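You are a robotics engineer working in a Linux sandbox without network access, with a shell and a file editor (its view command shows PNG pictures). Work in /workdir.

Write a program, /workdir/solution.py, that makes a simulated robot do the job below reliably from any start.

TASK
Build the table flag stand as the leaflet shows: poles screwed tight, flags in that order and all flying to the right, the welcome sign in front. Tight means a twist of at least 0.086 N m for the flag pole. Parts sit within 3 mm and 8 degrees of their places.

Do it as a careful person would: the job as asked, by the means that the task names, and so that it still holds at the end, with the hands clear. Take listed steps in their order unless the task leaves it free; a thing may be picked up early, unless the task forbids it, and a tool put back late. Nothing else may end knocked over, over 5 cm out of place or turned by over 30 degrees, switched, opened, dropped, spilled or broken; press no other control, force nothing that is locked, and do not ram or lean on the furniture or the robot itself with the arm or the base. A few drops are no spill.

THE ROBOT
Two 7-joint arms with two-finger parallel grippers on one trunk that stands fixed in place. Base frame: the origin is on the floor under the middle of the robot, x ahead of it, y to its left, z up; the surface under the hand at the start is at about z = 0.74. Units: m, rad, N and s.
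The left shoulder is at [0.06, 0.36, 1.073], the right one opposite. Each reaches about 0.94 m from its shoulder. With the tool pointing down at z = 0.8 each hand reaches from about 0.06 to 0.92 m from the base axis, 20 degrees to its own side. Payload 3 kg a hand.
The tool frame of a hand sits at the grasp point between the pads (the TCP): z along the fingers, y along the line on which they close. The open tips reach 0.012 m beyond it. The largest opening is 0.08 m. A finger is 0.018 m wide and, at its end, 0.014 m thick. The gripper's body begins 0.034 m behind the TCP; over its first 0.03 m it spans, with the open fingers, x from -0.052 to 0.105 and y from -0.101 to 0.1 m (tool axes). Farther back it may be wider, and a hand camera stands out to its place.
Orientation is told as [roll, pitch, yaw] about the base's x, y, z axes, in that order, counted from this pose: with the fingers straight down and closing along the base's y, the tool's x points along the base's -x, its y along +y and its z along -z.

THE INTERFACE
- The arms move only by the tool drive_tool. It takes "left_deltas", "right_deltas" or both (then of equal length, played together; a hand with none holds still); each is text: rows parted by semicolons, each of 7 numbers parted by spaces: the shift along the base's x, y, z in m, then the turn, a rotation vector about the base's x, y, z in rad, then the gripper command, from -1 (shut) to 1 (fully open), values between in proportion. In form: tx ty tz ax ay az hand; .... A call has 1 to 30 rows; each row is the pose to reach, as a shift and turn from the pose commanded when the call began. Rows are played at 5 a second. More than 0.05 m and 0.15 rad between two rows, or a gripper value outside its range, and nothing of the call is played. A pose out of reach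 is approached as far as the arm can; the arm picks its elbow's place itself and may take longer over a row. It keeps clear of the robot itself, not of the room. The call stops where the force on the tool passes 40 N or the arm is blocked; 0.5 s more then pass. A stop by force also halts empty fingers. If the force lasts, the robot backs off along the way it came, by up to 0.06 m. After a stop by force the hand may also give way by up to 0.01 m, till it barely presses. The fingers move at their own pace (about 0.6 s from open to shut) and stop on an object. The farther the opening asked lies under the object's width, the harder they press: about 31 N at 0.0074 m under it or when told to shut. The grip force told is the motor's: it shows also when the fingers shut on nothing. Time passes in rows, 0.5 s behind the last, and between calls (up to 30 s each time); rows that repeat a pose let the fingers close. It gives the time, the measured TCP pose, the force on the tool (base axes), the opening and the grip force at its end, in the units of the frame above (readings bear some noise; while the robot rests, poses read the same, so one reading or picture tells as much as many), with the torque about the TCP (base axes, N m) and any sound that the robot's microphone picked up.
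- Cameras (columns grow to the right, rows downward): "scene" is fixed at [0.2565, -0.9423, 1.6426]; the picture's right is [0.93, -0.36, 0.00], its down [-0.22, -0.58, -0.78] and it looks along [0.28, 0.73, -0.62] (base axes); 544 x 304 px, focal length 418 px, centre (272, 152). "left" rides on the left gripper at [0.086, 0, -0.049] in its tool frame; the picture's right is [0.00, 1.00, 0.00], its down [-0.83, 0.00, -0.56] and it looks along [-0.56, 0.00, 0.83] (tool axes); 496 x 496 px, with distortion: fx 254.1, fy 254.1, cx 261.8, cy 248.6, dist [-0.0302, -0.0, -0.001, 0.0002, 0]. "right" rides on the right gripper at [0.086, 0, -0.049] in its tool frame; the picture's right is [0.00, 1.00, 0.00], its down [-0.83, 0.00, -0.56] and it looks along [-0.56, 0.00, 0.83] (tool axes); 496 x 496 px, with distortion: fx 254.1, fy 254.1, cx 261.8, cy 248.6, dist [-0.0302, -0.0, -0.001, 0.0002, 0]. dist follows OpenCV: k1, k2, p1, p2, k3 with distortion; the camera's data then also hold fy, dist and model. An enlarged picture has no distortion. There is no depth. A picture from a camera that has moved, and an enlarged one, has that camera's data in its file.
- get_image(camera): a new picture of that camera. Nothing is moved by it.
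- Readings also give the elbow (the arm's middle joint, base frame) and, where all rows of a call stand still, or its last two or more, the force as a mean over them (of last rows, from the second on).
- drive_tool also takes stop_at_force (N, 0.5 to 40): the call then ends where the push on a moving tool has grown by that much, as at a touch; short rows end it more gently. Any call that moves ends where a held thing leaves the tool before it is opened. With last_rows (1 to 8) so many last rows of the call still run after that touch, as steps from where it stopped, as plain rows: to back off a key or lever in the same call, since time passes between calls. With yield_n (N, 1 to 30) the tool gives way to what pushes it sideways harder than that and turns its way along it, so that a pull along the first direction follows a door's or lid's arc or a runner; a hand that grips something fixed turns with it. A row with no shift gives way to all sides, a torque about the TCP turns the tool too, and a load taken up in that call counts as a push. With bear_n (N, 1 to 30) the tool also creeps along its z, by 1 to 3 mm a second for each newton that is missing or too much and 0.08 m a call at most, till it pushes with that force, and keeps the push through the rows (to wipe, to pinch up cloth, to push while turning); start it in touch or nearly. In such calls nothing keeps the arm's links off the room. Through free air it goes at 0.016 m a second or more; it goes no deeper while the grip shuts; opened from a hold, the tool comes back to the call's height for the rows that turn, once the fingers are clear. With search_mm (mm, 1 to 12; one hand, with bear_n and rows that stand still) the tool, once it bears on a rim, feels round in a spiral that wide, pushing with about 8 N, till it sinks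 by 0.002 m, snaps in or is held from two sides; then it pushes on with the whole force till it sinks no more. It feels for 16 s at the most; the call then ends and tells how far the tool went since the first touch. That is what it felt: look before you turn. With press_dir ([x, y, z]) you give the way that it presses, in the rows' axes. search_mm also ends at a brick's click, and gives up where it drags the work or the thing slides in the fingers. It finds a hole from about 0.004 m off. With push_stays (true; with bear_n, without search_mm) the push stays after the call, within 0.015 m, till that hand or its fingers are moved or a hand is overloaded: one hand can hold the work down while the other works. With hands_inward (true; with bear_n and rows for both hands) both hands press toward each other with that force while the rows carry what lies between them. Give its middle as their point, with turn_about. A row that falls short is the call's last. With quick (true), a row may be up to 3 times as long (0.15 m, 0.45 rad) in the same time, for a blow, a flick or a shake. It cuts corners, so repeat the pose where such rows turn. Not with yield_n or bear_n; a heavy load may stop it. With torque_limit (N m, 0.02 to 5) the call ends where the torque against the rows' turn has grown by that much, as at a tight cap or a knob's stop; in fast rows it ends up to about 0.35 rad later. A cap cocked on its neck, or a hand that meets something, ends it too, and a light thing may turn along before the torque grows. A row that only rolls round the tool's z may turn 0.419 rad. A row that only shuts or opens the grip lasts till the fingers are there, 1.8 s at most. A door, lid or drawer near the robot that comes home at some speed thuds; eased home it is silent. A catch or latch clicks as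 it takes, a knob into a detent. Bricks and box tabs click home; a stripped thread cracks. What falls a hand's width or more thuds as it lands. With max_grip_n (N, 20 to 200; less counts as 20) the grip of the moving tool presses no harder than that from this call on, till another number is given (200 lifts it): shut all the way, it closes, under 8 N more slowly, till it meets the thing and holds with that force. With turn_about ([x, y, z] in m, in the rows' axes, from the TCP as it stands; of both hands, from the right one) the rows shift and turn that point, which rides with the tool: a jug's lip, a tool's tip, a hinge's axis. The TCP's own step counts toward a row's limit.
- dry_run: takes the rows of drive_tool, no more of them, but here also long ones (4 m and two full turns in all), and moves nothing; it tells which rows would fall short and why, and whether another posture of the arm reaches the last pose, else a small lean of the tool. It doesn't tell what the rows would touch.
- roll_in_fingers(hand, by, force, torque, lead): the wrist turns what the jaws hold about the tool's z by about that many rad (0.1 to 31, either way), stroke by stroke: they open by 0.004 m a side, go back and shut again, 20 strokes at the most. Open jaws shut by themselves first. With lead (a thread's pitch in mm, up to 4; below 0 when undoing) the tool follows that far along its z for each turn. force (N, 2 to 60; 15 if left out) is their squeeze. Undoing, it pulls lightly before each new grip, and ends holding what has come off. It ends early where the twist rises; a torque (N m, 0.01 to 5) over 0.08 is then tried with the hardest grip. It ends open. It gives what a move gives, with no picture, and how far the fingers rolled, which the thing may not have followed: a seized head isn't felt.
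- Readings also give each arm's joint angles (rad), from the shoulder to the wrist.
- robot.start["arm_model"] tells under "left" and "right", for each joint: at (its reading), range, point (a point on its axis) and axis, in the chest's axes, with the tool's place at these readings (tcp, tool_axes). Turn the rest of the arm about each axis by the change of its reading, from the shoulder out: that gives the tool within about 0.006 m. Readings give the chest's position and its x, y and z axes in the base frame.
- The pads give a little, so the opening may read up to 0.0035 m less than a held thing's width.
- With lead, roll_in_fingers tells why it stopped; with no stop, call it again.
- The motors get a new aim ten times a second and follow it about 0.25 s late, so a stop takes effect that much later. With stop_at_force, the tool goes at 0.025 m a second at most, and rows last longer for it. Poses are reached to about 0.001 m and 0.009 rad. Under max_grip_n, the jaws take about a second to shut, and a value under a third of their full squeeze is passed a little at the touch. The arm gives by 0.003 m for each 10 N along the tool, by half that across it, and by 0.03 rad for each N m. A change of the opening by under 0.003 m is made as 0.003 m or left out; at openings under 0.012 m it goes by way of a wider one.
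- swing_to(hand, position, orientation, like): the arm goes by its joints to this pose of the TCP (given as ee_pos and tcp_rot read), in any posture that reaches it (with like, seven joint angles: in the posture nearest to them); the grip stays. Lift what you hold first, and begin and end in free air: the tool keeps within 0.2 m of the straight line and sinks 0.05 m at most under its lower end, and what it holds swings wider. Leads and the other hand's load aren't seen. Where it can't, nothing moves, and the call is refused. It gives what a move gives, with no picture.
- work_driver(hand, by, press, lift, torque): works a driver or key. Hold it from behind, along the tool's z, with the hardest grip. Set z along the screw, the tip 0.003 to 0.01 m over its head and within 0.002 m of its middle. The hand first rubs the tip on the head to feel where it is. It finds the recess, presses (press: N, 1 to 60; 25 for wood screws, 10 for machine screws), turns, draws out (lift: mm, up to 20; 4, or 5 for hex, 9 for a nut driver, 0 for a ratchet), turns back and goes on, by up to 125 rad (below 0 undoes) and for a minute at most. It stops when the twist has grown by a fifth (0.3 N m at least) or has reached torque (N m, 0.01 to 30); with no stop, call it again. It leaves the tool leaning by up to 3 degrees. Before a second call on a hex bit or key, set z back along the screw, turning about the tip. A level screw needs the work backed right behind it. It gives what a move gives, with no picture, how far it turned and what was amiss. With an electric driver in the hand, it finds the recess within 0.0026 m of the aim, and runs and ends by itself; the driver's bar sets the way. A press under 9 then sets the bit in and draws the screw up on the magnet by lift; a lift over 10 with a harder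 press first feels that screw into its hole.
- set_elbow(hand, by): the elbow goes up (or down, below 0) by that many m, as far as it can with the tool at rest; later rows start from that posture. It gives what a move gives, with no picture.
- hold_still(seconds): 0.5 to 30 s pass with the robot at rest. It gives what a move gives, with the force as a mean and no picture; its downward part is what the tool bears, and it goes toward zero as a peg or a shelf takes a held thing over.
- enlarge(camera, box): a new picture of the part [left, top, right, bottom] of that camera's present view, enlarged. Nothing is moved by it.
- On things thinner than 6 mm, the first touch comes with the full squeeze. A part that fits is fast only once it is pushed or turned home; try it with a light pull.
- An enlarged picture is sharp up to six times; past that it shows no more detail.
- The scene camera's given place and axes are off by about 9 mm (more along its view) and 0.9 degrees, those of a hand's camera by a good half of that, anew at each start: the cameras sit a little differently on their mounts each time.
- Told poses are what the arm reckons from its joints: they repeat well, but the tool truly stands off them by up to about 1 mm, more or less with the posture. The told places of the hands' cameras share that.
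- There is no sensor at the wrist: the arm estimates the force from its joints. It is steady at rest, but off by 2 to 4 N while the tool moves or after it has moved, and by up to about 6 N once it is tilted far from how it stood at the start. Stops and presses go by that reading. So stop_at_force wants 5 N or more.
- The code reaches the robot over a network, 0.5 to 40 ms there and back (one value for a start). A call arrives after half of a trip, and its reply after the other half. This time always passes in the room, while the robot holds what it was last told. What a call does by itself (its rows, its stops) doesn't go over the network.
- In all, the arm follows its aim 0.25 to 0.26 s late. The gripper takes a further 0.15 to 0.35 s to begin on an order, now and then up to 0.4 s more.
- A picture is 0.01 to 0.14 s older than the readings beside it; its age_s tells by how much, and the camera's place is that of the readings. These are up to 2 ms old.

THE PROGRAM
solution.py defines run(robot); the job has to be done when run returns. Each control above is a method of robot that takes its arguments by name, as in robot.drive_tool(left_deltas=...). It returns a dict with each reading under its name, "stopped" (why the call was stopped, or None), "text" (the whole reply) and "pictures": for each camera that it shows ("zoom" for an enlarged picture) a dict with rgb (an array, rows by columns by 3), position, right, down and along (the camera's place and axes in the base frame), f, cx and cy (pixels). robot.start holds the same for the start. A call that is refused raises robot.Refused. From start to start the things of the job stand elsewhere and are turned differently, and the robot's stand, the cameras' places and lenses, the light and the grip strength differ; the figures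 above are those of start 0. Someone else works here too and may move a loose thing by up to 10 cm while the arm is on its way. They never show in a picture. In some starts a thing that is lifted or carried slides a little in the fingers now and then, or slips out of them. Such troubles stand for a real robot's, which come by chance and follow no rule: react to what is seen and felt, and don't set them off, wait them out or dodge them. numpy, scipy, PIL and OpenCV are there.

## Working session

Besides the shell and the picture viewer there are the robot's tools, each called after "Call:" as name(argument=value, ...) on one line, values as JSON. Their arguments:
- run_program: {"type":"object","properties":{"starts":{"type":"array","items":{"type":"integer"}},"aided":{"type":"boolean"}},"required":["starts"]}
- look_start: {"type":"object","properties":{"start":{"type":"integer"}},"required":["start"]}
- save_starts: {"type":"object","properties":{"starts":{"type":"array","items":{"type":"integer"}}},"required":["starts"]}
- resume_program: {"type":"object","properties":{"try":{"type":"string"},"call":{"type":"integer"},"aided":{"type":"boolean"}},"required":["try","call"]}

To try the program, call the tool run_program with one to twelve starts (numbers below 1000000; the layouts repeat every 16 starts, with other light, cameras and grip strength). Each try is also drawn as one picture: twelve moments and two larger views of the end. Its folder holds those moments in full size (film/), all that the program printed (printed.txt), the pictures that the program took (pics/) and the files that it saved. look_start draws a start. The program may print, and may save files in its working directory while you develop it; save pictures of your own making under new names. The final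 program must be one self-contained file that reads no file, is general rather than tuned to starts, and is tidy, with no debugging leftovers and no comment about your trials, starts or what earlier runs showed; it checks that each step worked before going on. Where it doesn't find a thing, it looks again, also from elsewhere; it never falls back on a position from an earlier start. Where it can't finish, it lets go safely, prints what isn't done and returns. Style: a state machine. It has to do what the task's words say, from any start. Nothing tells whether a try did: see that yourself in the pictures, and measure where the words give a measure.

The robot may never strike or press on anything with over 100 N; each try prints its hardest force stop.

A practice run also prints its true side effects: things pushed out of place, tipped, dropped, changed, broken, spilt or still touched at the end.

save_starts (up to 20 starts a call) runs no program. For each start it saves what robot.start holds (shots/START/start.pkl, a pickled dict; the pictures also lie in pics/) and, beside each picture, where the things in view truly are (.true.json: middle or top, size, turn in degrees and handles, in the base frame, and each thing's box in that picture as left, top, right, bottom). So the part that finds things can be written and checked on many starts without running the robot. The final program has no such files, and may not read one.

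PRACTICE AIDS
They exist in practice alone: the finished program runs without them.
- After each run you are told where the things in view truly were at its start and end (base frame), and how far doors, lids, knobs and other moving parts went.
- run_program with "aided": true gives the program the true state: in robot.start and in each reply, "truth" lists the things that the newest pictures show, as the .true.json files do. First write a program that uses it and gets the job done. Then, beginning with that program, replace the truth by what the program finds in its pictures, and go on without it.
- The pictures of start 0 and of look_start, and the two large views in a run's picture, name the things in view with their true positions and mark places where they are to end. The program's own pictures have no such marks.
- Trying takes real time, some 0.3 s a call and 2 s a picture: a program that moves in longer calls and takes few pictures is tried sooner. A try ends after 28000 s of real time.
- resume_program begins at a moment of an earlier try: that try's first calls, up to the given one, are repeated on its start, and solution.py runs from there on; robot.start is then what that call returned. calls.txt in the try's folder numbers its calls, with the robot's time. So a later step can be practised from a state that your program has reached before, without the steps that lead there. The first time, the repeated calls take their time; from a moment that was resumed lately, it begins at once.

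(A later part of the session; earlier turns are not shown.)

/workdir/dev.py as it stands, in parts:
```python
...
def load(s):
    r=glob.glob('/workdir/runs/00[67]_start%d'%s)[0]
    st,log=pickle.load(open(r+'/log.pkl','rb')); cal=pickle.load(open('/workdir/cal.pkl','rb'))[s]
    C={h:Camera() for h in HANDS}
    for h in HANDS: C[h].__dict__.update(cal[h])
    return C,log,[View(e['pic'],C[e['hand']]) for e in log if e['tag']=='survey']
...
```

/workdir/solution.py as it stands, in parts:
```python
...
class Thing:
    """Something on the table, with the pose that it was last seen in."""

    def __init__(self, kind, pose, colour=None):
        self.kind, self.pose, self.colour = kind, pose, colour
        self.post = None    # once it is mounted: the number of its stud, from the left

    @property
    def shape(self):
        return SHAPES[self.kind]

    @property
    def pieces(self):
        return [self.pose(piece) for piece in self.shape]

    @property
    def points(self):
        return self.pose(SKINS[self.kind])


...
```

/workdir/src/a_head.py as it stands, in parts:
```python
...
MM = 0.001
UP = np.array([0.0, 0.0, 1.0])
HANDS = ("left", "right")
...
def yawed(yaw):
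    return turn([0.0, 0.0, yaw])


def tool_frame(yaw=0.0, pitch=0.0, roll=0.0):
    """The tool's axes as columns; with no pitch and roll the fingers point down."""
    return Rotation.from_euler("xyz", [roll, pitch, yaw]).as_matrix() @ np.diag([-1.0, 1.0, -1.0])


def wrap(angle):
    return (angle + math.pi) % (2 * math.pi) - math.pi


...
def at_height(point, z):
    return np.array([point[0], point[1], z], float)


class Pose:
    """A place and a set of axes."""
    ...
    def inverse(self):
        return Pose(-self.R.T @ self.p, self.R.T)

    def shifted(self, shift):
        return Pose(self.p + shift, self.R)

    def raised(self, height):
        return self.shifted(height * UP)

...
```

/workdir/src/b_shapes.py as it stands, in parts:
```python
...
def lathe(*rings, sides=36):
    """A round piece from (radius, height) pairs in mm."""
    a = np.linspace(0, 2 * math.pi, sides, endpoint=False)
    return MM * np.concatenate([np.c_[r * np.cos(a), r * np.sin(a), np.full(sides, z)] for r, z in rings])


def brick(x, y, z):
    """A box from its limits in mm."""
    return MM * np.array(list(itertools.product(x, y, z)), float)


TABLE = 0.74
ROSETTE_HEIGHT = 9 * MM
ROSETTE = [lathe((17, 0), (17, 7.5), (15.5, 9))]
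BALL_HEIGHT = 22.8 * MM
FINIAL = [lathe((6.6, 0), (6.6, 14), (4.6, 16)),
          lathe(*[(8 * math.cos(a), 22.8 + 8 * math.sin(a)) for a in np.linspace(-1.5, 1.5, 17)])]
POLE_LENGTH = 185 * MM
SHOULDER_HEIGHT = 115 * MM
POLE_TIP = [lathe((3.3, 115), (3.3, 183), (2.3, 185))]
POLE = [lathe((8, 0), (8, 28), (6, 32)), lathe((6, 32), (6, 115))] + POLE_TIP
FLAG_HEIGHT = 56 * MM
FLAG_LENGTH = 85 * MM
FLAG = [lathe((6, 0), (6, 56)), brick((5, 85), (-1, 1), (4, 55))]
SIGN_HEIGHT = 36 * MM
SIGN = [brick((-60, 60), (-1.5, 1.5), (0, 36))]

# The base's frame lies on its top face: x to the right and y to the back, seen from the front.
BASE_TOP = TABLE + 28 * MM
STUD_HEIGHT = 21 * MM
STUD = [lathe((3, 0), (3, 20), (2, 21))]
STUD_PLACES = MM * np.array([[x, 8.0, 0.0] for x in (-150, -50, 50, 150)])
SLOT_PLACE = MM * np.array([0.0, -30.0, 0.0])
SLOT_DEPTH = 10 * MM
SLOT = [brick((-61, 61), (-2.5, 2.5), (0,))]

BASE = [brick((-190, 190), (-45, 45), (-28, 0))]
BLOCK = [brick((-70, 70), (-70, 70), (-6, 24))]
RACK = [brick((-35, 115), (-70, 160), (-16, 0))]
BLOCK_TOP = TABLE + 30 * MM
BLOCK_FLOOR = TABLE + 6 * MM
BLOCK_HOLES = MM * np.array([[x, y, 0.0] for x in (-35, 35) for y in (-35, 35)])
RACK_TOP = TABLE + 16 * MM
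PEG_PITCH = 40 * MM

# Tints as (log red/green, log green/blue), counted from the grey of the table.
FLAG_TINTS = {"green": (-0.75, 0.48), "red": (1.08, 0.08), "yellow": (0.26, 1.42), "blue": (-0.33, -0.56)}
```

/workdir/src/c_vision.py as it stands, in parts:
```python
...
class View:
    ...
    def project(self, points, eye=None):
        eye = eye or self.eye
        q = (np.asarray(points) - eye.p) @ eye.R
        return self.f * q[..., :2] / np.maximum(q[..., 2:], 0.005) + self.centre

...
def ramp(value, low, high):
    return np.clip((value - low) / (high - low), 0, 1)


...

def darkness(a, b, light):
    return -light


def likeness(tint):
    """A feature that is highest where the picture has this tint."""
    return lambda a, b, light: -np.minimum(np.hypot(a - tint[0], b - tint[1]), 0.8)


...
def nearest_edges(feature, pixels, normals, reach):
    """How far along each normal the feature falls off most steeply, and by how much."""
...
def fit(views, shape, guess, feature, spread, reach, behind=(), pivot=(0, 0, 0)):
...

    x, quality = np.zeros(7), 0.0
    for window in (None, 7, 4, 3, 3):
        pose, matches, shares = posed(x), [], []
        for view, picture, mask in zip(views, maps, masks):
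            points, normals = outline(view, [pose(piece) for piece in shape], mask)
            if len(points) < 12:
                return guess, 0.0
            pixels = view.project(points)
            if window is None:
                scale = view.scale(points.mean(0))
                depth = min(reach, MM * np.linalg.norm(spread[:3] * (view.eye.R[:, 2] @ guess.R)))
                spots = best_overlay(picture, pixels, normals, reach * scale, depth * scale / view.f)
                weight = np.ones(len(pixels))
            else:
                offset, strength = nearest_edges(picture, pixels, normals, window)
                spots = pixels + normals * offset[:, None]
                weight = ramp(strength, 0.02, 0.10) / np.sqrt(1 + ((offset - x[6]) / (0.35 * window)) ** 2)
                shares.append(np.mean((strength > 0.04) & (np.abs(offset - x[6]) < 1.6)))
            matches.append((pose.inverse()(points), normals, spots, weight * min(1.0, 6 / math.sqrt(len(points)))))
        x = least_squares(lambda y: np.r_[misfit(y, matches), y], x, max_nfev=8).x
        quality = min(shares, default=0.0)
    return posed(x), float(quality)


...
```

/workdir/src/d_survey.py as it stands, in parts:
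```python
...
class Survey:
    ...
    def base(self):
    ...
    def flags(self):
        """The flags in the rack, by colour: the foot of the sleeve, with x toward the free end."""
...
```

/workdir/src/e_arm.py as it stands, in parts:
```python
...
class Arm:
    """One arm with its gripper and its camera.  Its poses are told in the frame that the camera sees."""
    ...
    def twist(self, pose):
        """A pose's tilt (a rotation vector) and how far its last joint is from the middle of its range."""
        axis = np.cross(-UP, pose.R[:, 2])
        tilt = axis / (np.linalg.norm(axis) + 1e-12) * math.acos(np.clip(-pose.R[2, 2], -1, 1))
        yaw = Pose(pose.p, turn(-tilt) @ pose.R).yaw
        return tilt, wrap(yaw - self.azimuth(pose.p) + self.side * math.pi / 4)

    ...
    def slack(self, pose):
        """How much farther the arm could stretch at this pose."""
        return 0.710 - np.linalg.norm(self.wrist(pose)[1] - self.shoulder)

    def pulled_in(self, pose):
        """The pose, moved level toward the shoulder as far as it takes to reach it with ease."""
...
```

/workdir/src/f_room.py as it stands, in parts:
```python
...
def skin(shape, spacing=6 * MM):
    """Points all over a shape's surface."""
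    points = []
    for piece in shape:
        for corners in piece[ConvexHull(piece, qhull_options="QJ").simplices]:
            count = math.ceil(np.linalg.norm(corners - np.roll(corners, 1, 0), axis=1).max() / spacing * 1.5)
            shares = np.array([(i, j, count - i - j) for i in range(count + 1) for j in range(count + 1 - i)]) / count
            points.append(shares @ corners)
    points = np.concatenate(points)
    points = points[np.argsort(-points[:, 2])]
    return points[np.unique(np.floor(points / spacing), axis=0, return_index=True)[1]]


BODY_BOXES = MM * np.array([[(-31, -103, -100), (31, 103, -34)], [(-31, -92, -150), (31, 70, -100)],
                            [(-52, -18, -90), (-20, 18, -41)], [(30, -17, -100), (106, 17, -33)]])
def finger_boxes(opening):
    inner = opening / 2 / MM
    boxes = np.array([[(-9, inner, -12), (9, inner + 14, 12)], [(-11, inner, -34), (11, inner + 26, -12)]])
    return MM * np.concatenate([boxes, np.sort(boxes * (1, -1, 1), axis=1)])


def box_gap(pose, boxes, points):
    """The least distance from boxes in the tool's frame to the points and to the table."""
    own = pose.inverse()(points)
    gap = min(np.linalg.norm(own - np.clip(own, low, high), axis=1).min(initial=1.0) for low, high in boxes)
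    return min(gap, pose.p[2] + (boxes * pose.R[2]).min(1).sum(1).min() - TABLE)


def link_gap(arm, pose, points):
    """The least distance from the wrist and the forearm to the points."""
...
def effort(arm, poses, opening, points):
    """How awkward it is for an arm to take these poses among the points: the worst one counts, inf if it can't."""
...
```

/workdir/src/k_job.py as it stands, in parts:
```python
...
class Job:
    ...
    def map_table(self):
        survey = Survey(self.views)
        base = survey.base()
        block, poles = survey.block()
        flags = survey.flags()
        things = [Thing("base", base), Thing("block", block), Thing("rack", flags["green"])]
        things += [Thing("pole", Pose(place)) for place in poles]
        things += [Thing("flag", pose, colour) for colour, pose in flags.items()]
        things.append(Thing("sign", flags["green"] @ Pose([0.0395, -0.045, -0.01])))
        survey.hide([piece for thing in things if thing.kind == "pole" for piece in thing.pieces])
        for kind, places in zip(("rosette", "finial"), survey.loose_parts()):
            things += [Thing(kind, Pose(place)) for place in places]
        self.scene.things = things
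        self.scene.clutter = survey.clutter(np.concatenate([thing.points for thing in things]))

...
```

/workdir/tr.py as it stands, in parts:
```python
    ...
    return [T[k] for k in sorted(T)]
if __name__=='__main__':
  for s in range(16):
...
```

View /workdir/v/a.png

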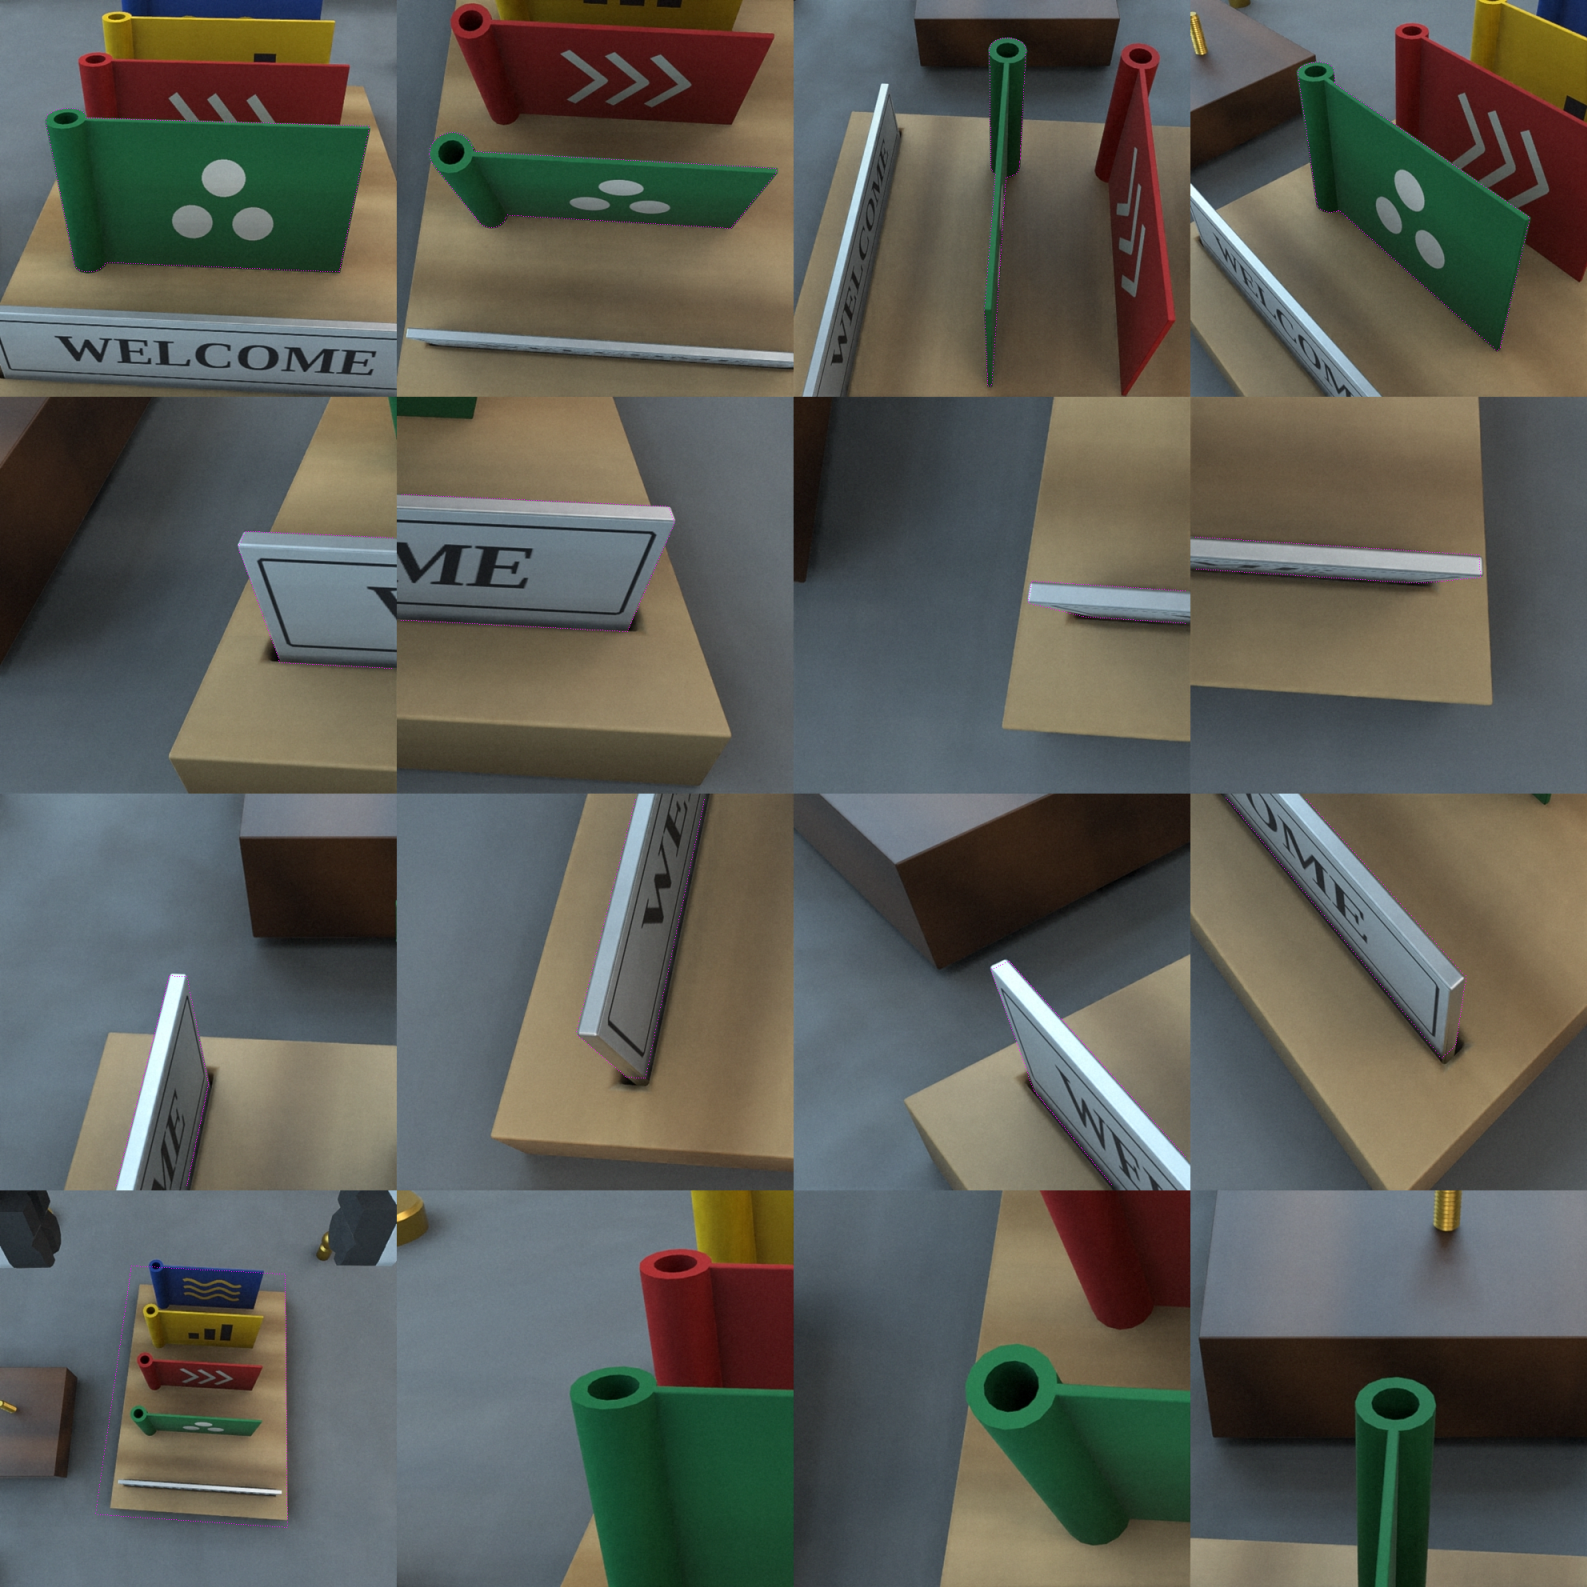

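```bash
cd /workdir && python - <<'E'
s=open('src/b_shapes.py').read()
a=s.index('TABLE = 0.74')
s=s[:a]+'''TABLE = 0.74
ROSETTE_HEIGHT = 9 * MM
ROSETTE = [lathe((17, 0), (17, 7.5), (15.5, 9))]
BALL_HEIGHT = 22.8 * MM
FINIAL = [lathe((6.6, 0), (6.6, 14), (4.6, 16)),
          lathe(*[(8 * math.cos(a), 22.8 + 8 * math.sin(a)) for a in np.linspace(-1.5, 1.5, 17)])]
POLE_LENGTH = 185 * MM
SHOULDER_HEIGHT = 115 * MM
POLE = [lathe((8, 0), (8, 28), (6, 32)), lathe((5.9, 32), (5.9, 115)), lathe((2.8, 115), (2.8, 182.6), (1.7, 185))]
FLAG_HEIGHT = 56 * MM
FLAG = [lathe((5.65, 0), (5.65, 56)), brick((5, 85), (-0.7, 0.7), (0, 56))]
SIGN_HEIGHT = 36 * MM
SIGN = [brick((-60, 60), (-1.5, 1.5), (0, 36))]

# The base's frame lies on its top face: x to the right and y to the back, seen from the front.
BASE = [brick((-190, 190), (-45, 45), (-30, 0))]
BASE_TOP = TABLE + 30 * MM
STUD_HEIGHT = 19.2 * MM
STUD = [lathe((3, 0), (3, 17.4), (2, 19.2))]
STUD_PLACES = MM * np.array([[x, 8.0, 0.0] for x in (-150, -50, 50, 150)])
SLOT_PLACE = MM * np.array([0.0, -31.0, 0.0])
SLOT_DEPTH = 10 * MM
SLOT = [brick((-61, 61), (-2.1, 2.1), (0,))]

BLOCK = [brick((-70, 70), (-70, 70), (-6, 24))]
BLOCK_TOP = TABLE + 30 * MM
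BLOCK_FLOOR = TABLE + 6 * MM
BLOCK_HOLES = MM * np.array([[x, y, 0.0] for x in (-35, 35) for y in (-35, 35)])

# The rack's frame lies at the foot of its first flag, with x along the flags and y to the back.
RACK = [brick((-25, 115), (-68, 143), (-16, -2))]
RACK_TOP = TABLE + 16 * MM
PEG_PITCH = 40 * MM
SIGN_IN_RACK = MM * np.array([45.0, -45.0, -10.0])

# Tints as (log red/green, log green/blue), counted from the grey of the table.
FLAG_TINTS = {"green": (-0.75, 0.48), "red": (1.08, 0.08), "yellow": (0.26, 1.42), "blue": (-0.33, -0.56)}
'''
open('src/b_shapes.py','w').write(s)
s=open('src/c_vision.py').read()
s=s.replace('''                offset, strength = nearest_edges(picture, pixels, normals, window)
                spots = pixels + normals * offset[:, None]
                weight = ramp(strength, 0.02, 0.10) / np.sqrt(1 + ((offset - x[6]) / (0.35 * window)) ** 2)
                shares.append(np.mean((strength > 0.04) & (np.abs(offset - x[6]) < 1.6)))''','''                grain = max(1.0, 0.18 * MM * scale)
                offset, strength = nearest_edges(picture, pixels, normals, round(window * grain))
                spots = pixels + normals * offset[:, None]
                miss = (offset - x[6]) / grain
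                weight = ramp(strength, 0.02, 0.10) / np.sqrt(1 + (miss / (0.35 * window)) ** 2)
                shares.append(np.mean((strength > 0.04) & (np.abs(miss) < 1.6)))''')
s=s.replace('''            pixels = view.project(points)
            if window is None:
                scale = view.scale(points.mean(0))
''','''            pixels, scale = view.project(points), view.scale(points.mean(0))
            if window is None:
''')
open('src/c_vision.py','w').write(s)
s=open('src/f_room.py').read()
s=s.replace('''    points = points[np.argsort(-points[:, 2])]
''','''    points = points[np.argsort(-points[:, 2])]
''')
open('src/f_room.py','w').write(s)
E
cat > src/g_scene.py <<'E'


# ------------------------------------------------------------------ what stands where

SHAPES = {"base": BASE, "block": BLOCK, "rack": RACK, "stud": STUD, "rosette": ROSETTE, "pole": POLE, "flag": FLAG,
          "finial": FINIAL, "sign": SIGN}
FIXTURES = ("base", "block", "rack")
SKINS = {kind: skin(shape, (10 if kind in FIXTURES else 6) * MM) for kind, shape in SHAPES.items()}

# Heights over the base's top: where a part's foot ends up, and the top of what it goes onto.
FINIAL_DEPTH = 12 * MM
SEATS = {"stud": 0.0, "rosette": 0.0, "pole": ROSETTE_HEIGHT, "flag": ROSETTE_HEIGHT + SHOULDER_HEIGHT,
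         "finial": ROSETTE_HEIGHT + POLE_LENGTH - FINIAL_DEPTH}
ENTRIES = {"rosette": STUD_HEIGHT, "pole": STUD_HEIGHT, "flag": ROSETTE_HEIGHT + POLE_LENGTH,
           "finial": ROSETTE_HEIGHT + POLE_LENGTH}
POSTS = range(len(STUD_PLACES))


class Thing:
    """Something on the table, with the pose that it was last seen in."""

    def __init__(self, kind, pose, colour=None, post=None):
        self.kind, self.pose, self.colour = kind, pose, colour
        self.post = post    # once it is mounted: the number of its stud, from the left

    @property
    def shape(self):
        return SHAPES[self.kind]

    @property
    def pieces(self):
        return [self.pose(piece) for piece in self.shape]

    @property
    def points(self):
        return self.pose(SKINS[self.kind])

    @property
    def feature(self):
        """What sets it off from its background."""
        return likeness(FLAG_TINTS[self.colour]) if self.colour else steel if self.kind == "sign" else brass

    @property
    def golden(self):
        return self.feature is brass or self.colour == "yellow"


class Scene:
    def __init__(self):
        self.things = []
        self.clutter = np.zeros((0, 3))

    def find(self, kind, post=None):
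        return next((thing for thing in self.things if (thing.kind, thing.post) == (kind, post)), None)

    def loose(self, *kinds):
        return [thing for thing in self.things if thing.kind in kinds and thing.post is None]

    def empty_posts(self, kind):
        return [post for post in POSTS if not self.find(kind, post)]

    def seat(self, kind, post):
        """The pose that a part is to end in."""
        return Pose(at_height(self.find("stud", post).pose.p, BASE_TOP + SEATS[kind]), self.find("base").pose.R)

    def points(self, *left_out):
        return np.concatenate([self.clutter] + [thing.points for thing in self.things if thing not in left_out])

    def points_later(self, *left_out):
        """The points that will be there once the poles stand on the base, with their flags and finials."""
        stand = [self.seat(kind, post)(SKINS[kind]) for kind in ("pole", "flag", "finial") for post in POSTS]
        return np.concatenate([self.points(*left_out, *self.loose("rosette", "pole", "flag"))] + stand)
E
cat > src/h_plan.py <<'E'


# ------------------------------------------------------------------ planning
# A grip is the pose of the tool in the frame of the part that it holds.

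YAWS = np.radians(np.arange(0, 360, 15))
WIDE = {"rosette": 50 * MM, "pole": 26 * MM, "flag": 24 * MM, "finial": 32 * MM, "sign": 20 * MM}
CRUISE = TABLE + 0.26       # whatever is above this height passes over everything
EASY = 2.0                  # an effort below this leaves room to spare


def round_grip(kind, pitch=0.0):
    tips = 12 * MM * math.cos(pitch) + 9 * MM * abs(math.sin(pitch))
    height = {"rosette": tips + 1.5 * MM, "pole": POLE_LENGTH - 16 * MM, "finial": BALL_HEIGHT}[kind]
    return Pose(height * UP, tool_frame(0, pitch))


def flag_grips():
    """Grips on the sleeve, and grips on the panel from which the camera sees the sleeve, each with its cost."""
    sleeve = [(0.0, Pose((FLAG_HEIGHT - 4 * MM) * UP, tool_frame(yaw))) for yaw in (0, math.pi)]
    return sleeve + [(0.6 + 10 * x, Pose([x, 0, FLAG_HEIGHT - 4 * MM], tool_frame(0, pitch)))
                     for x in (0.03, 0.05, 0.07) for pitch in np.radians([0, 15, 30, 45])]


def overhead(arm, pose, hang):
    """Where the tool cruises above a pose, with something that hangs this far below it."""
    return arm.pulled_in(Pose(at_height(pose.p, max(pose.p[2], CRUISE + hang)), pose.R))


def column(arm, pose, rise=0.05, hang=0.06):
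    """Some of the poses on the way down to a pose, whose last part is plumb."""
    low = pose.raised(rise)
    way = overhead(arm, low, hang).p - low.p
    return [pose, pose.raised(rise / 2), low] + [low.shifted(share * way) for share in (0.2, 0.45, 0.7)]


def easiest(arm, poses, opening, points, rise=0.05):
    """Of some poses of the tool, the one that is easiest to come down to, after its effort."""
    rated = [(effort(arm, column(arm, pose, rise), opening, points), pose) for pose in poses if arm.slack(pose) > 0]
    return min(rated, key=lambda pair: pair[0], default=(math.inf, None))


def round_about(place, grip):
    """The poses in which the tool can hold a round part at a place."""
    return [Pose(place, yawed(yaw)) @ grip for yaw in YAWS]


class Plan:
    """One way to take a part: by which arm, from which pose of the tool, and where to."""

    def __init__(self, cost, arm=None, thing=None, grasp=None, post=None, spot=None, swing=0.0):
        self.cost, self.arm, self.thing, self.grasp, self.post = cost, arm, thing, grasp, post
        self.spot = spot        # a place on the table, where the part is only to be brought nearer
        self.swing = swing      # how far a flag has to be swung on its peg first


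def cheapest(plans):
    return min(plans, key=lambda plan: plan.cost, default=Plan(math.inf))


class Planner:
    def __init__(self, scene, arms):
        self.scene, self.arms = scene, arms

    def round_grasp(self, arm, thing, points, pitch=0.0):
        return easiest(arm, round_about(thing.pose.p, round_grip(thing.kind, pitch)), WIDE[thing.kind], points)

    def delivery(self, arm, kind, grip, post):
        """The easiest pose of the tool with a part on its seat, after its effort."""
        seat = self.scene.seat(kind, post)
        points = self.scene.points(*[thing for thing in self.scene.things if thing.post == post])
        rise = ENTRIES[kind] - SEATS[kind] + 22 * MM
        if kind != "flag":
            return easiest(arm, round_about(seat.p, grip), WIDE[kind], points, rise)
        options = []
        for swing in np.radians([0, -30, -60, -90, -120, 30, 60, 90, 120]):
            cost, pose = easiest(arm, [seat.raised(8 * MM) @ Pose((0, 0, 0), yawed(swing)) @ grip], WIDE[kind], points, rise)
            options.append((cost + (1.0 + 0.2 * abs(swing) if swing else 0.0), pose))
        return min(options, key=lambda pair: pair[0])

    def round_part(self, kind):
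        """A plan to put a loose round part straight onto a post, the posts being taken from the right."""
        post = self.scene.empty_posts(kind)[-1]
        plans = []
        for arm in self.arms:
            delivery = self.delivery(arm, kind, round_grip(kind), post)[0]
            for thing in self.scene.loose(kind) if delivery < math.inf else ():
                cost, grasp = self.round_grasp(arm, thing, self.scene.points(thing))
                # Parts far to the right go first, while there are posts that the right arm reaches.
                first = 0.0 if kind == "pole" else 4 * thing.pose.p[1]
                plans.append(Plan(cost + delivery + first, arm, thing, grasp, post))
        return cheapest(plans)

    def free_spots(self, thing):
        """Places on the bare table between the arms, the roomiest first."""
        points = np.concatenate([self.scene.points(thing), self.scene.points_later(thing)])[:, :2]
        spots = [np.array([x, y, TABLE]) for x in np.arange(0.38, 0.66, 0.03) for y in np.arange(-0.3, 0.31, 0.03)]
        rooms = [np.linalg.norm(points - spot[:2], axis=1).min() for spot in spots]
        order = np.argsort([abs(spot[1]) + 0.5 * spot[0] - 3 * min(room, 0.07) for spot, room in zip(spots, rooms)])
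        return [spots[k] for k in order if rooms[k] > 0.04]

    def put_down_spot(self, arm, thing, grip):
        """A spot where this arm can leave a part for either arm to take with ease, now and later."""
        now = self.scene.points(thing)
        then = now if thing.kind == "rosette" else self.scene.points_later(thing)
        best = math.inf, None
        for spot in self.free_spots(thing)[:40]:
            there = Thing(thing.kind, Pose(spot))
            cost = max(self.round_grasp(taker, there, then)[0] for taker in self.arms)
            if cost < best[0]:
                cost = max(cost, easiest(arm, round_about(spot, grip), WIDE[thing.kind], now)[0] - 0.5)
                best = min(best, (cost, spot), key=lambda pair: pair[0])
            if best[0] < EASY:
                break
        return best[1]

    def bring_nearer(self, things):
        """A plan to move one of these round parts to a better spot, with a leaning tool if need be."""
        plans = []
        for thing, arm in itertools.product(things, self.arms):
            for pitch in np.radians([0, 15, 30, 45, -15]):
                cost, grasp = self.round_grasp(arm, thing, self.scene.points(thing), pitch)
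                plans.append(Plan(cost, arm, thing, grasp))
        plan = cheapest(plans)
        if plan.cost < math.inf:
            plan.spot = self.put_down_spot(plan.arm, plan.thing, Pose(plan.thing.pose.p).inverse() @ plan.grasp)
        return plan if plan.spot is not None else Plan(math.inf)

    def hemmed_in(self):
        """The finials that the erected poles would keep the arms from."""
        return [thing for thing in self.scene.loose("finial")
                if min(self.round_grasp(arm, thing, self.scene.points_later(thing))[0] for arm in self.arms) > EASY]

    def flag(self, thing, post):
        """A plan to take a flag to its pole; one that is out of reach is swung toward the robot first."""
        points = self.scene.points(thing)
        rack_yaw = self.scene.find("rack").pose.yaw
        swings = [0.0] + [swing for swing in wrap(rack_yaw - thing.pose.yaw - np.radians([35, 55, 72])) if swing < -0.2]
        plans = []
        for arm, (extra, grip) in itertools.product(self.arms, flag_grips()):
            delivery = self.delivery(arm, "flag", grip, post)[0]
            for swing in swings if delivery < math.inf else ():
                cost, grasp = easiest(arm, [thing.pose @ Pose((0, 0, 0), yawed(swing)) @ grip], WIDE["flag"], points, 0.06)
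                plans.append(Plan(cost + delivery + extra + (1.5 if swing else 0.0), arm, thing, grasp, post, swing=swing))
        return cheapest(plans)
E
python - <<'E'
s=open('/workdir/src/c_vision.py').read()
s=s.replace('''def darkness(''','''def steel(a, b, light):
    return -np.minimum(b, 0.4)


def darkness(''')
open('/workdir/src/c_vision.py','w').write(s)
s=open('/workdir/src/k_job.py').read()
s=s.replace('''Thing("rack", flags["green"])]''','''Thing("rack", flags["green"])]
        things += [Thing("stud", Pose(base(STUD_PLACES[post])), post=post) for post in POSTS]''').replace("Pose([0.0395, -0.045, -0.01])","Pose(SIGN_IN_RACK)")
open('/workdir/src/k_job.py','w').write(s)
E
cat > t9.py <<'E'
from dev import *
import os,copy
class R0: pass
def scene_of(s):
    f='v/scene%d.pkl'%s
    if not os.path.exists(f):
        C,log,V=load(s); r=R0(); r.start={}; j=Job(r); j.views=V; j.map_table()
        pickle.dump((j.scene.clutter,[(t.kind,t.pose.__dict__,t.colour,t.post) for t in j.scene.things]),open(f,'wb'))
    cl,T=pickle.load(open(f,'rb')); sc=Scene(); sc.clutter=cl; sc.things=[Thing(k,Pose(**p),c,po) for k,p,c,po in T]; return sc
if __name__=='__main__':
  for s in [int(a) for a in sys.argv[1:]]:
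    sc=scene_of(s); r=R0(); r.start={}; arms=[Arm(r,h) for h in HANDS]; P=Planner(sc,arms); out=[]; t0=time.time()
    def stage(things):
        p=P.bring_nearer(things)
        if p.cost==math.inf: out.append('STAGEFAIL'); return False
        out.append('stage%s(%s %.1f t%.0f %.2f,%.2f>%.2f,%.2f)'%(p.thing.kind[:3],p.arm.name[0],p.cost,math.degrees(p.grasp.lean),*p.thing.pose.p[:2],*p.spot[:2])); p.thing.pose=Pose(p.spot); return True
    def rounds(kind):
        for _ in range(9):
            if not sc.empty_posts(kind): return
            p=P.round_part(kind)
            if p.cost>6:
                if kind=='pole' or not stage(sc.loose(kind)): out.append('FAIL'+kind); return
                continue
            out.append('%s%d%s%.1f'%(kind[:2],p.post,p.arm.name[0].upper(),p.cost-(0 if kind=='pole' else 4*p.thing.pose.p[1]))); p.thing.post=p.post; p.thing.pose=sc.seat(kind,p.post)
    rounds('rosette')
    for _ in range(4):
        h=P.hemmed_in()
        if not h or not stage(h): break
    rounds('pole')
    for c,post in (('green',3),('red',2),('yellow',1),('blue',0)):
        t=[t for t in sc.things if t.colour==c][0]; p=P.flag(t,post)
        if p.cost==math.inf: out.append('FAIL'+c)
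        else:
            g=(t.pose@Pose((0,0,0),yawed(p.swing))).inverse()@p.grasp; d=P.delivery(p.arm,'flag',g,post)[1]@g.inverse()
            out.append('%s%s%.1f(x%.0f t%.0f sw%.0f pl%.0f)'%(c[:1],p.arm.name[0].upper(),p.cost,g.p[0]*1000,math.degrees(g.lean),math.degrees(p.swing),math.degrees(wrap(d.yaw-sc.find('base').pose.yaw))))
        t.post=post; t.pose=sc.seat('flag',post)
    rounds('finial')
    print(s,*out,'%.0fs'%(time.time()-t0),flush=True)
E
export OMP_NUM_THREADS=1 OPENBLAS_NUM_THREADS=1; (python t9.py 0 1 2 3 4 5 6 > v/o1.txt 2>&1 &  python t9.py 8 9 10 12 13 14 15 > v/o2.txt 2>&1; wait); cat v/o1.txt v/o2.txt
```

```text
0 ro3R1.9 ro2L2.1 stageros(l 1.7 t15 0.80,0.25>0.41,-0.00) ro1R1.8 stageros(l 2.1 t30 0.72,0.23>0.41,-0.00) ro0L1.8 stagefin(r 0.2 t0 0.70,-0.29>0.38,-0.00) stagefin(r 0.6 t0 0.69,0.07>0.47,-0.00) stagefin(l 0.8 t15 0.79,0.08>0.38,0.09) po3L0.4 po2L0.3 po1L0.3 po0L0.0 gR1.0(x0 t0 sw0 pl0) rR4.7(x30 t0 sw-55 pl30) yR4.9(x70 t0 sw-72 pl-90) bR6.8(x50 t15 sw-55 pl-90) fi3R0.2 fi2L0.5 fi1L1.2 fi0L1.2 25s
1 ro3L2.3 ro2L2.3 ro1L1.9 ro0L2.0 stagefin(l 0.8 t15 0.80,0.09>0.38,-0.00) po3L0.4 po2L0.3 po1L0.3 po0L0.1 gR0.5(x0 t0 sw0 pl0) rR1.3(x0 t0 sw0 pl0) yR5.0(x30 t0 sw-72 pl-60) bR7.1(x50 t45 sw-72 pl-90) fi3R0.5 fi2L0.4 fi1L0.8 fi0L0.3 17s
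2 ro3R2.5 ro2L2.1 ro1L2.2 ro0R2.5 stagefin(l 0.2 t0 0.76,0.09>0.38,-0.00) stagefin(l 0.6 t0 0.65,-0.01>0.44,-0.00) po3L0.5 po2L0.3 po1L0.3 po0L0.0 gR0.5(x0 t0 sw0 pl0) rL4.5(x70 t0 sw-55 pl0) yR3.0(x0 t0 sw-72 pl0) bR2.6(x0 t0 sw0 pl0) fi3R0.2 fi2L0.6 fi1L0.4 fi0L0.3 26s
3 ro3R2.1 ro2L1.9 ro1L2.2 ro0L2.6 stagefin(l 0.7 t0 0.69,-0.06>0.38,-0.00) po3L0.4 po2L0.3 po1L0.3 po0L0.0 gR2.1(x0 t0 sw0 pl0) rR1.0(x0 t0 sw0 pl0) yR2.2(x0 t0 sw-72 pl0) bR4.8(x70 t0 sw-72 pl-90) fi3R0.2 fi2R0.3 fi1R0.5 fi0L0.2 20s
4 ro3L1.9 ro2L1.6 ro1L1.6 ro0L1.8 stagefin(r 0.4 t0 0.64,-0.22>0.38,-0.00) stagefin(r 0.3 t0 0.58,-0.19>0.38,0.09) po3L0.5 po2L0.3 po1L0.3 po0L0.0 gR0.5(x0 t0 sw0 pl0) rR1.0(x0 t0 sw0 pl0) yR2.9(x0 t0 sw-72 pl0) bR4.8(x70 t0 sw-72 pl-90) fi3R0.2 fi2R0.4 fi1L0.5 fi0L0.3 27s
5 ro3L2.0 ro2L1.7 ro1L2.3 stageros(r 2.6 t15 0.81,-0.13>0.38,-0.00) ro0L1.9 stagefin(l 0.4 t0 0.69,0.15>0.38,-0.00) stagefin(r 0.5 t0 0.51,-0.04>0.38,0.09) po3L0.5 po2L0.3 po1L0.3 po0L0.1 gR0.6(x0 t0 sw0 pl0) rL0.9(x0 t0 sw0 pl0) yL1.9(x0 t0 sw0 pl0) bL3.5(x70 t0 sw-72 pl0) fi3R0.3 fi2R0.5 fi1L0.5 stagefin(r 0.7 t15 0.52,-0.09>0.38,-0.00) fi0L0.5 26s
6 ro3L1.7 ro2L1.8 ro1L2.1 ro0L1.8 po3L0.5 po2L0.3 po1L0.3 po0L0.0 gR1.2(x0 t0 sw0 pl0) rR2.3(x0 t0 sw0 pl0) yR5.7(x70 t0 sw-72 pl-60) FAILblue fi3R0.2 fi2L0.3 fi1L0.3 fi0L1.5 15s
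8 ro3R2.3 ro2L2.5 ro1L3.0 ro0L2.3 stagefin(l 0.3 t0 0.71,0.07>0.44,-0.00) po3L0.5 po2L0.3 po1L0.3 po0L0.0 gR1.7(x0 t0 sw0 pl0) rR1.0(x0 t0 sw0 pl0) yR2.3(x0 t0 sw-72 pl0) bR5.5(x70 t0 sw-72 pl-90) fi3R0.6 fi2L0.6 fi1L0.4 fi0L0.3 19s
9 ro3L1.7 ro2L2.3 stageros(l 2.2 t30 0.80,0.00>0.38,-0.00) ro1L1.6 stageros(l 2.9 t15 0.79,0.37>0.38,-0.00) ro0L2.0 stagefin(r 2.9 t15 0.74,-0.06>0.38,-0.00) po3L0.4 po2L0.3 po1L0.3 po0L0.0 gR0.5(x0 t0 sw0 pl0) rL5.9(x70 t15 sw-72 pl0) FAILyellow bR6.8(x30 t15 sw-72 pl-60) fi3R0.6 fi2R0.7 fi1L0.2 fi0L0.2 18s
10 ro3R1.7 ro2L1.7 ro1L1.6 stageros(l 2.1 t30 0.82,0.02>0.53,-0.00) ro0L1.7 STAGEFAIL po3L0.5 po2L0.3 po1L0.4 po0L0.2 gR1.8(x0 t0 sw0 pl30) rR2.0(x0 t0 sw0 pl30) yR1.9(x0 t0 sw0 pl30) bR0.9(x0 t0 sw0 pl0) fi3R0.4 fi2R0.5 fi1R0.4 STAGEFAIL FAILfinial 19s
12 ro3L2.3 ro2L1.6 ro1L2.0 ro0L3.7 stagefin(l 0.5 t0 0.68,0.28>0.38,-0.12) po3L0.4 po2L0.3 po1L0.3 po0L0.1 gL1.1(x0 t0 sw0 pl0) rR2.0(x0 t0 sw0 pl-30) yR3.3(x50 t0 sw-72 pl0) bR4.4(x70 t0 sw-72 pl0) fi3L0.4 fi2R0.3 fi1R0.2 fi0L0.5 20s
13 ro3L2.3 ro2L1.8 ro1L2.7 stageros(l 1.7 t15 0.86,0.37>0.38,-0.00) ro0L1.8 stagefin(l 1.1 t0 0.75,0.09>0.38,-0.00) stagefin(l 1.4 t15 0.88,0.22>0.47,-0.00) po3L0.5 po2L0.3 po1L0.3 po0L0.0 gR0.5(x0 t0 sw0 pl0) rL2.0(x0 t0 sw0 pl0) yL2.8(x0 t0 sw0 pl0) bL4.3(x70 t0 sw-72 pl0) fi3R0.8 fi2L0.4 fi1L0.3 fi0L0.7 17s
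14 ro3L1.7 ro2L2.4 ro1L2.0 stageros(l 1.1 t15 0.71,0.28>0.38,-0.00) ro0R1.7 stagefin(l 0.5 t0 0.74,0.08>0.38,-0.06) stagefin(l 1.9 t15 0.75,-0.00>0.47,-0.09) po3L0.5 po2L0.3 po1L0.3 po0L0.1 gR0.6(x0 t0 sw0 pl0) rR1.1(x0 t0 sw0 pl0) yR1.2(x0 t0 sw0 pl0) bR2.7(x0 t0 sw-35 pl0) fi3R0.7 fi2R0.4 fi1R0.3 fi0R0.6 29s
15 ro3R1.7 ro2R2.3 ro1L1.7 ro0R2.6 stagefin(r 0.5 t0 0.65,0.05>0.38,-0.00) stagefin(l 0.5 t0 0.65,-0.06>0.44,-0.00) po3L0.7 po2L0.3 po1L0.3 po0L0.0 gR1.9(x0 t0 sw0 pl0) rR1.0(x0 t0 sw0 pl0) yR1.1(x0 t0 sw0 pl0) bR3.6(x0 t0 sw-55 pl0) fi3R0.7 fi2R0.3 fi1L0.4 fi0L0.3 28s
```

```bash
cd /workdir && cat > t10.py <<'E'
from t9 import *
def why(arm,poses,opening,sc,left):
    o=[]
    for p in poses:
        g=[]
        for t in sc.things+[None]:
            if t in left: continue
            pts=sc.clutter if t is None else t.points; n='clutter' if t is None else t.kind+str(t.post)
            g+=[(box_gap(p,BODY_BOXES,pts),'B'+n),(link_gap(arm,p,pts),'L'+n),(box_gap(p,finger_boxes(opening),pts)+0.005,'F'+n)]
        g=min(g); o.append('sl%.0f tw%.1f %s %.0f'%(arm.slack(p)*1000,arm.twist(p)[1],g[1],g[0]*1000))
    return ' | '.join(o)
if __name__=='__main__':
    r=R0(); r.start={}; L,R=arms=[Arm(r,h) for h in HANDS]
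    sc=scene_of(6); P=Planner(sc,arms)
    for k in('rosette','pole'):
        for i,t in enumerate(sc.loose(k)): t.post=i; t.pose=sc.seat(k,i)
    for c,post in (('green',3),('red',2),('yellow',1)):
        t=[t for t in sc.things if t.colour==c][0]; t.post=post; t.pose=sc.seat('flag',post)
    t=sc.loose('flag')[0]; g=Pose([0.07,0,0.052],tool_frame(0,0.52))
    print(why(R,column(R,t.pose@Pose((0,0,0),yawed(-1.25))@g,0.06),0.024,sc,[t]))
    print(why(R,column(R,sc.seat('flag',0).raised(0.008)@Pose((0,0,0),yawed(-1.05))@g,0.092),0.024,sc,[x for x in sc.things if x.post==0]))
    sc=scene_of(10); t=max(sc.loose('finial'),key=lambda t:t.pose.p[0])
    for pitch,yaw in((30,195),(45,195),(45,180),(60,195),(-30,15),(-45,15)):
        print(pitch,why(R,column(R,Pose(t.pose.p,yawed(math.radians(yaw)))@round_grip('finial',math.radians(pitch))),0.032,sc,[t]))
E
python t10.py
```

```text
sl79 tw2.3 Lflag3 -22 | sl84 tw2.3 Lflag3 -16 | sl88 tw2.3 Lflag3 7 | sl91 tw2.3 Lflag3 42 | sl92 tw2.3 Bpole3 87 | sl88 tw2.3 Bpole3 109
sl41 tw1.9 Bpole1 35 | sl38 tw1.9 Fpole1 71 | sl32 tw1.9 Fpole1 97 | sl32 tw1.9 Fpole1 99 | sl31 tw1.9 Fpole1 102 | sl30 tw1.9 Fpole1 104
30 sl-4 tw2.3 Bclutter 0 | sl2 tw2.3 Bclutter 0 | sl7 tw2.3 Bclutter 6 | sl14 tw2.3 Fclutter 31 | sl18 tw2.3 Fclutter 59 | sl16 tw2.3 Fclutter 114
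45 sl9 tw2.3 LflagNone -18 | sl17 tw2.3 LflagNone 3 | sl24 tw2.3 Bclutter 23 | sl35 tw2.3 Fclutter 31 | sl44 tw2.3 Fclutter 59 | sl47 tw2.3 Fclutter 112
45 sl8 tw2.1 LflagNone -4 | sl15 tw2.1 Bclutter 8 | sl22 tw2.1 Bclutter 25 | sl32 tw2.1 Fclutter 38 | sl40 tw2.1 Fclutter 64 | sl43 tw2.1 Fclutter 115
60 sl2 tw2.3 LflagNone -44 | sl12 tw2.3 LflagNone -42 | sl21 tw2.3 LflagNone -27 | sl36 tw2.3 LflagNone 19 | sl50 tw2.3 Fclutter 57 | sl59 tw2.3 Fclutter 112
-30 sl-4 tw-0.8 BbaseNone -2 | sl2 tw-0.8 Bclutter 18 | sl7 tw-0.8 Bclutter 19 | sl14 tw-0.8 Fclutter 31 | sl18 tw-0.8 Fclutter 59 | sl16 tw-0.8 Fclutter 114
-45 sl9 tw-0.8 BbaseNone -29 | sl17 tw-0.8 BbaseNone -4 | sl24 tw-0.8 BbaseNone 21 | sl35 tw-0.8 Fclutter 31 | sl44 tw-0.8 Fclutter 59 | sl47 tw-0.8 Fclutter 112
```

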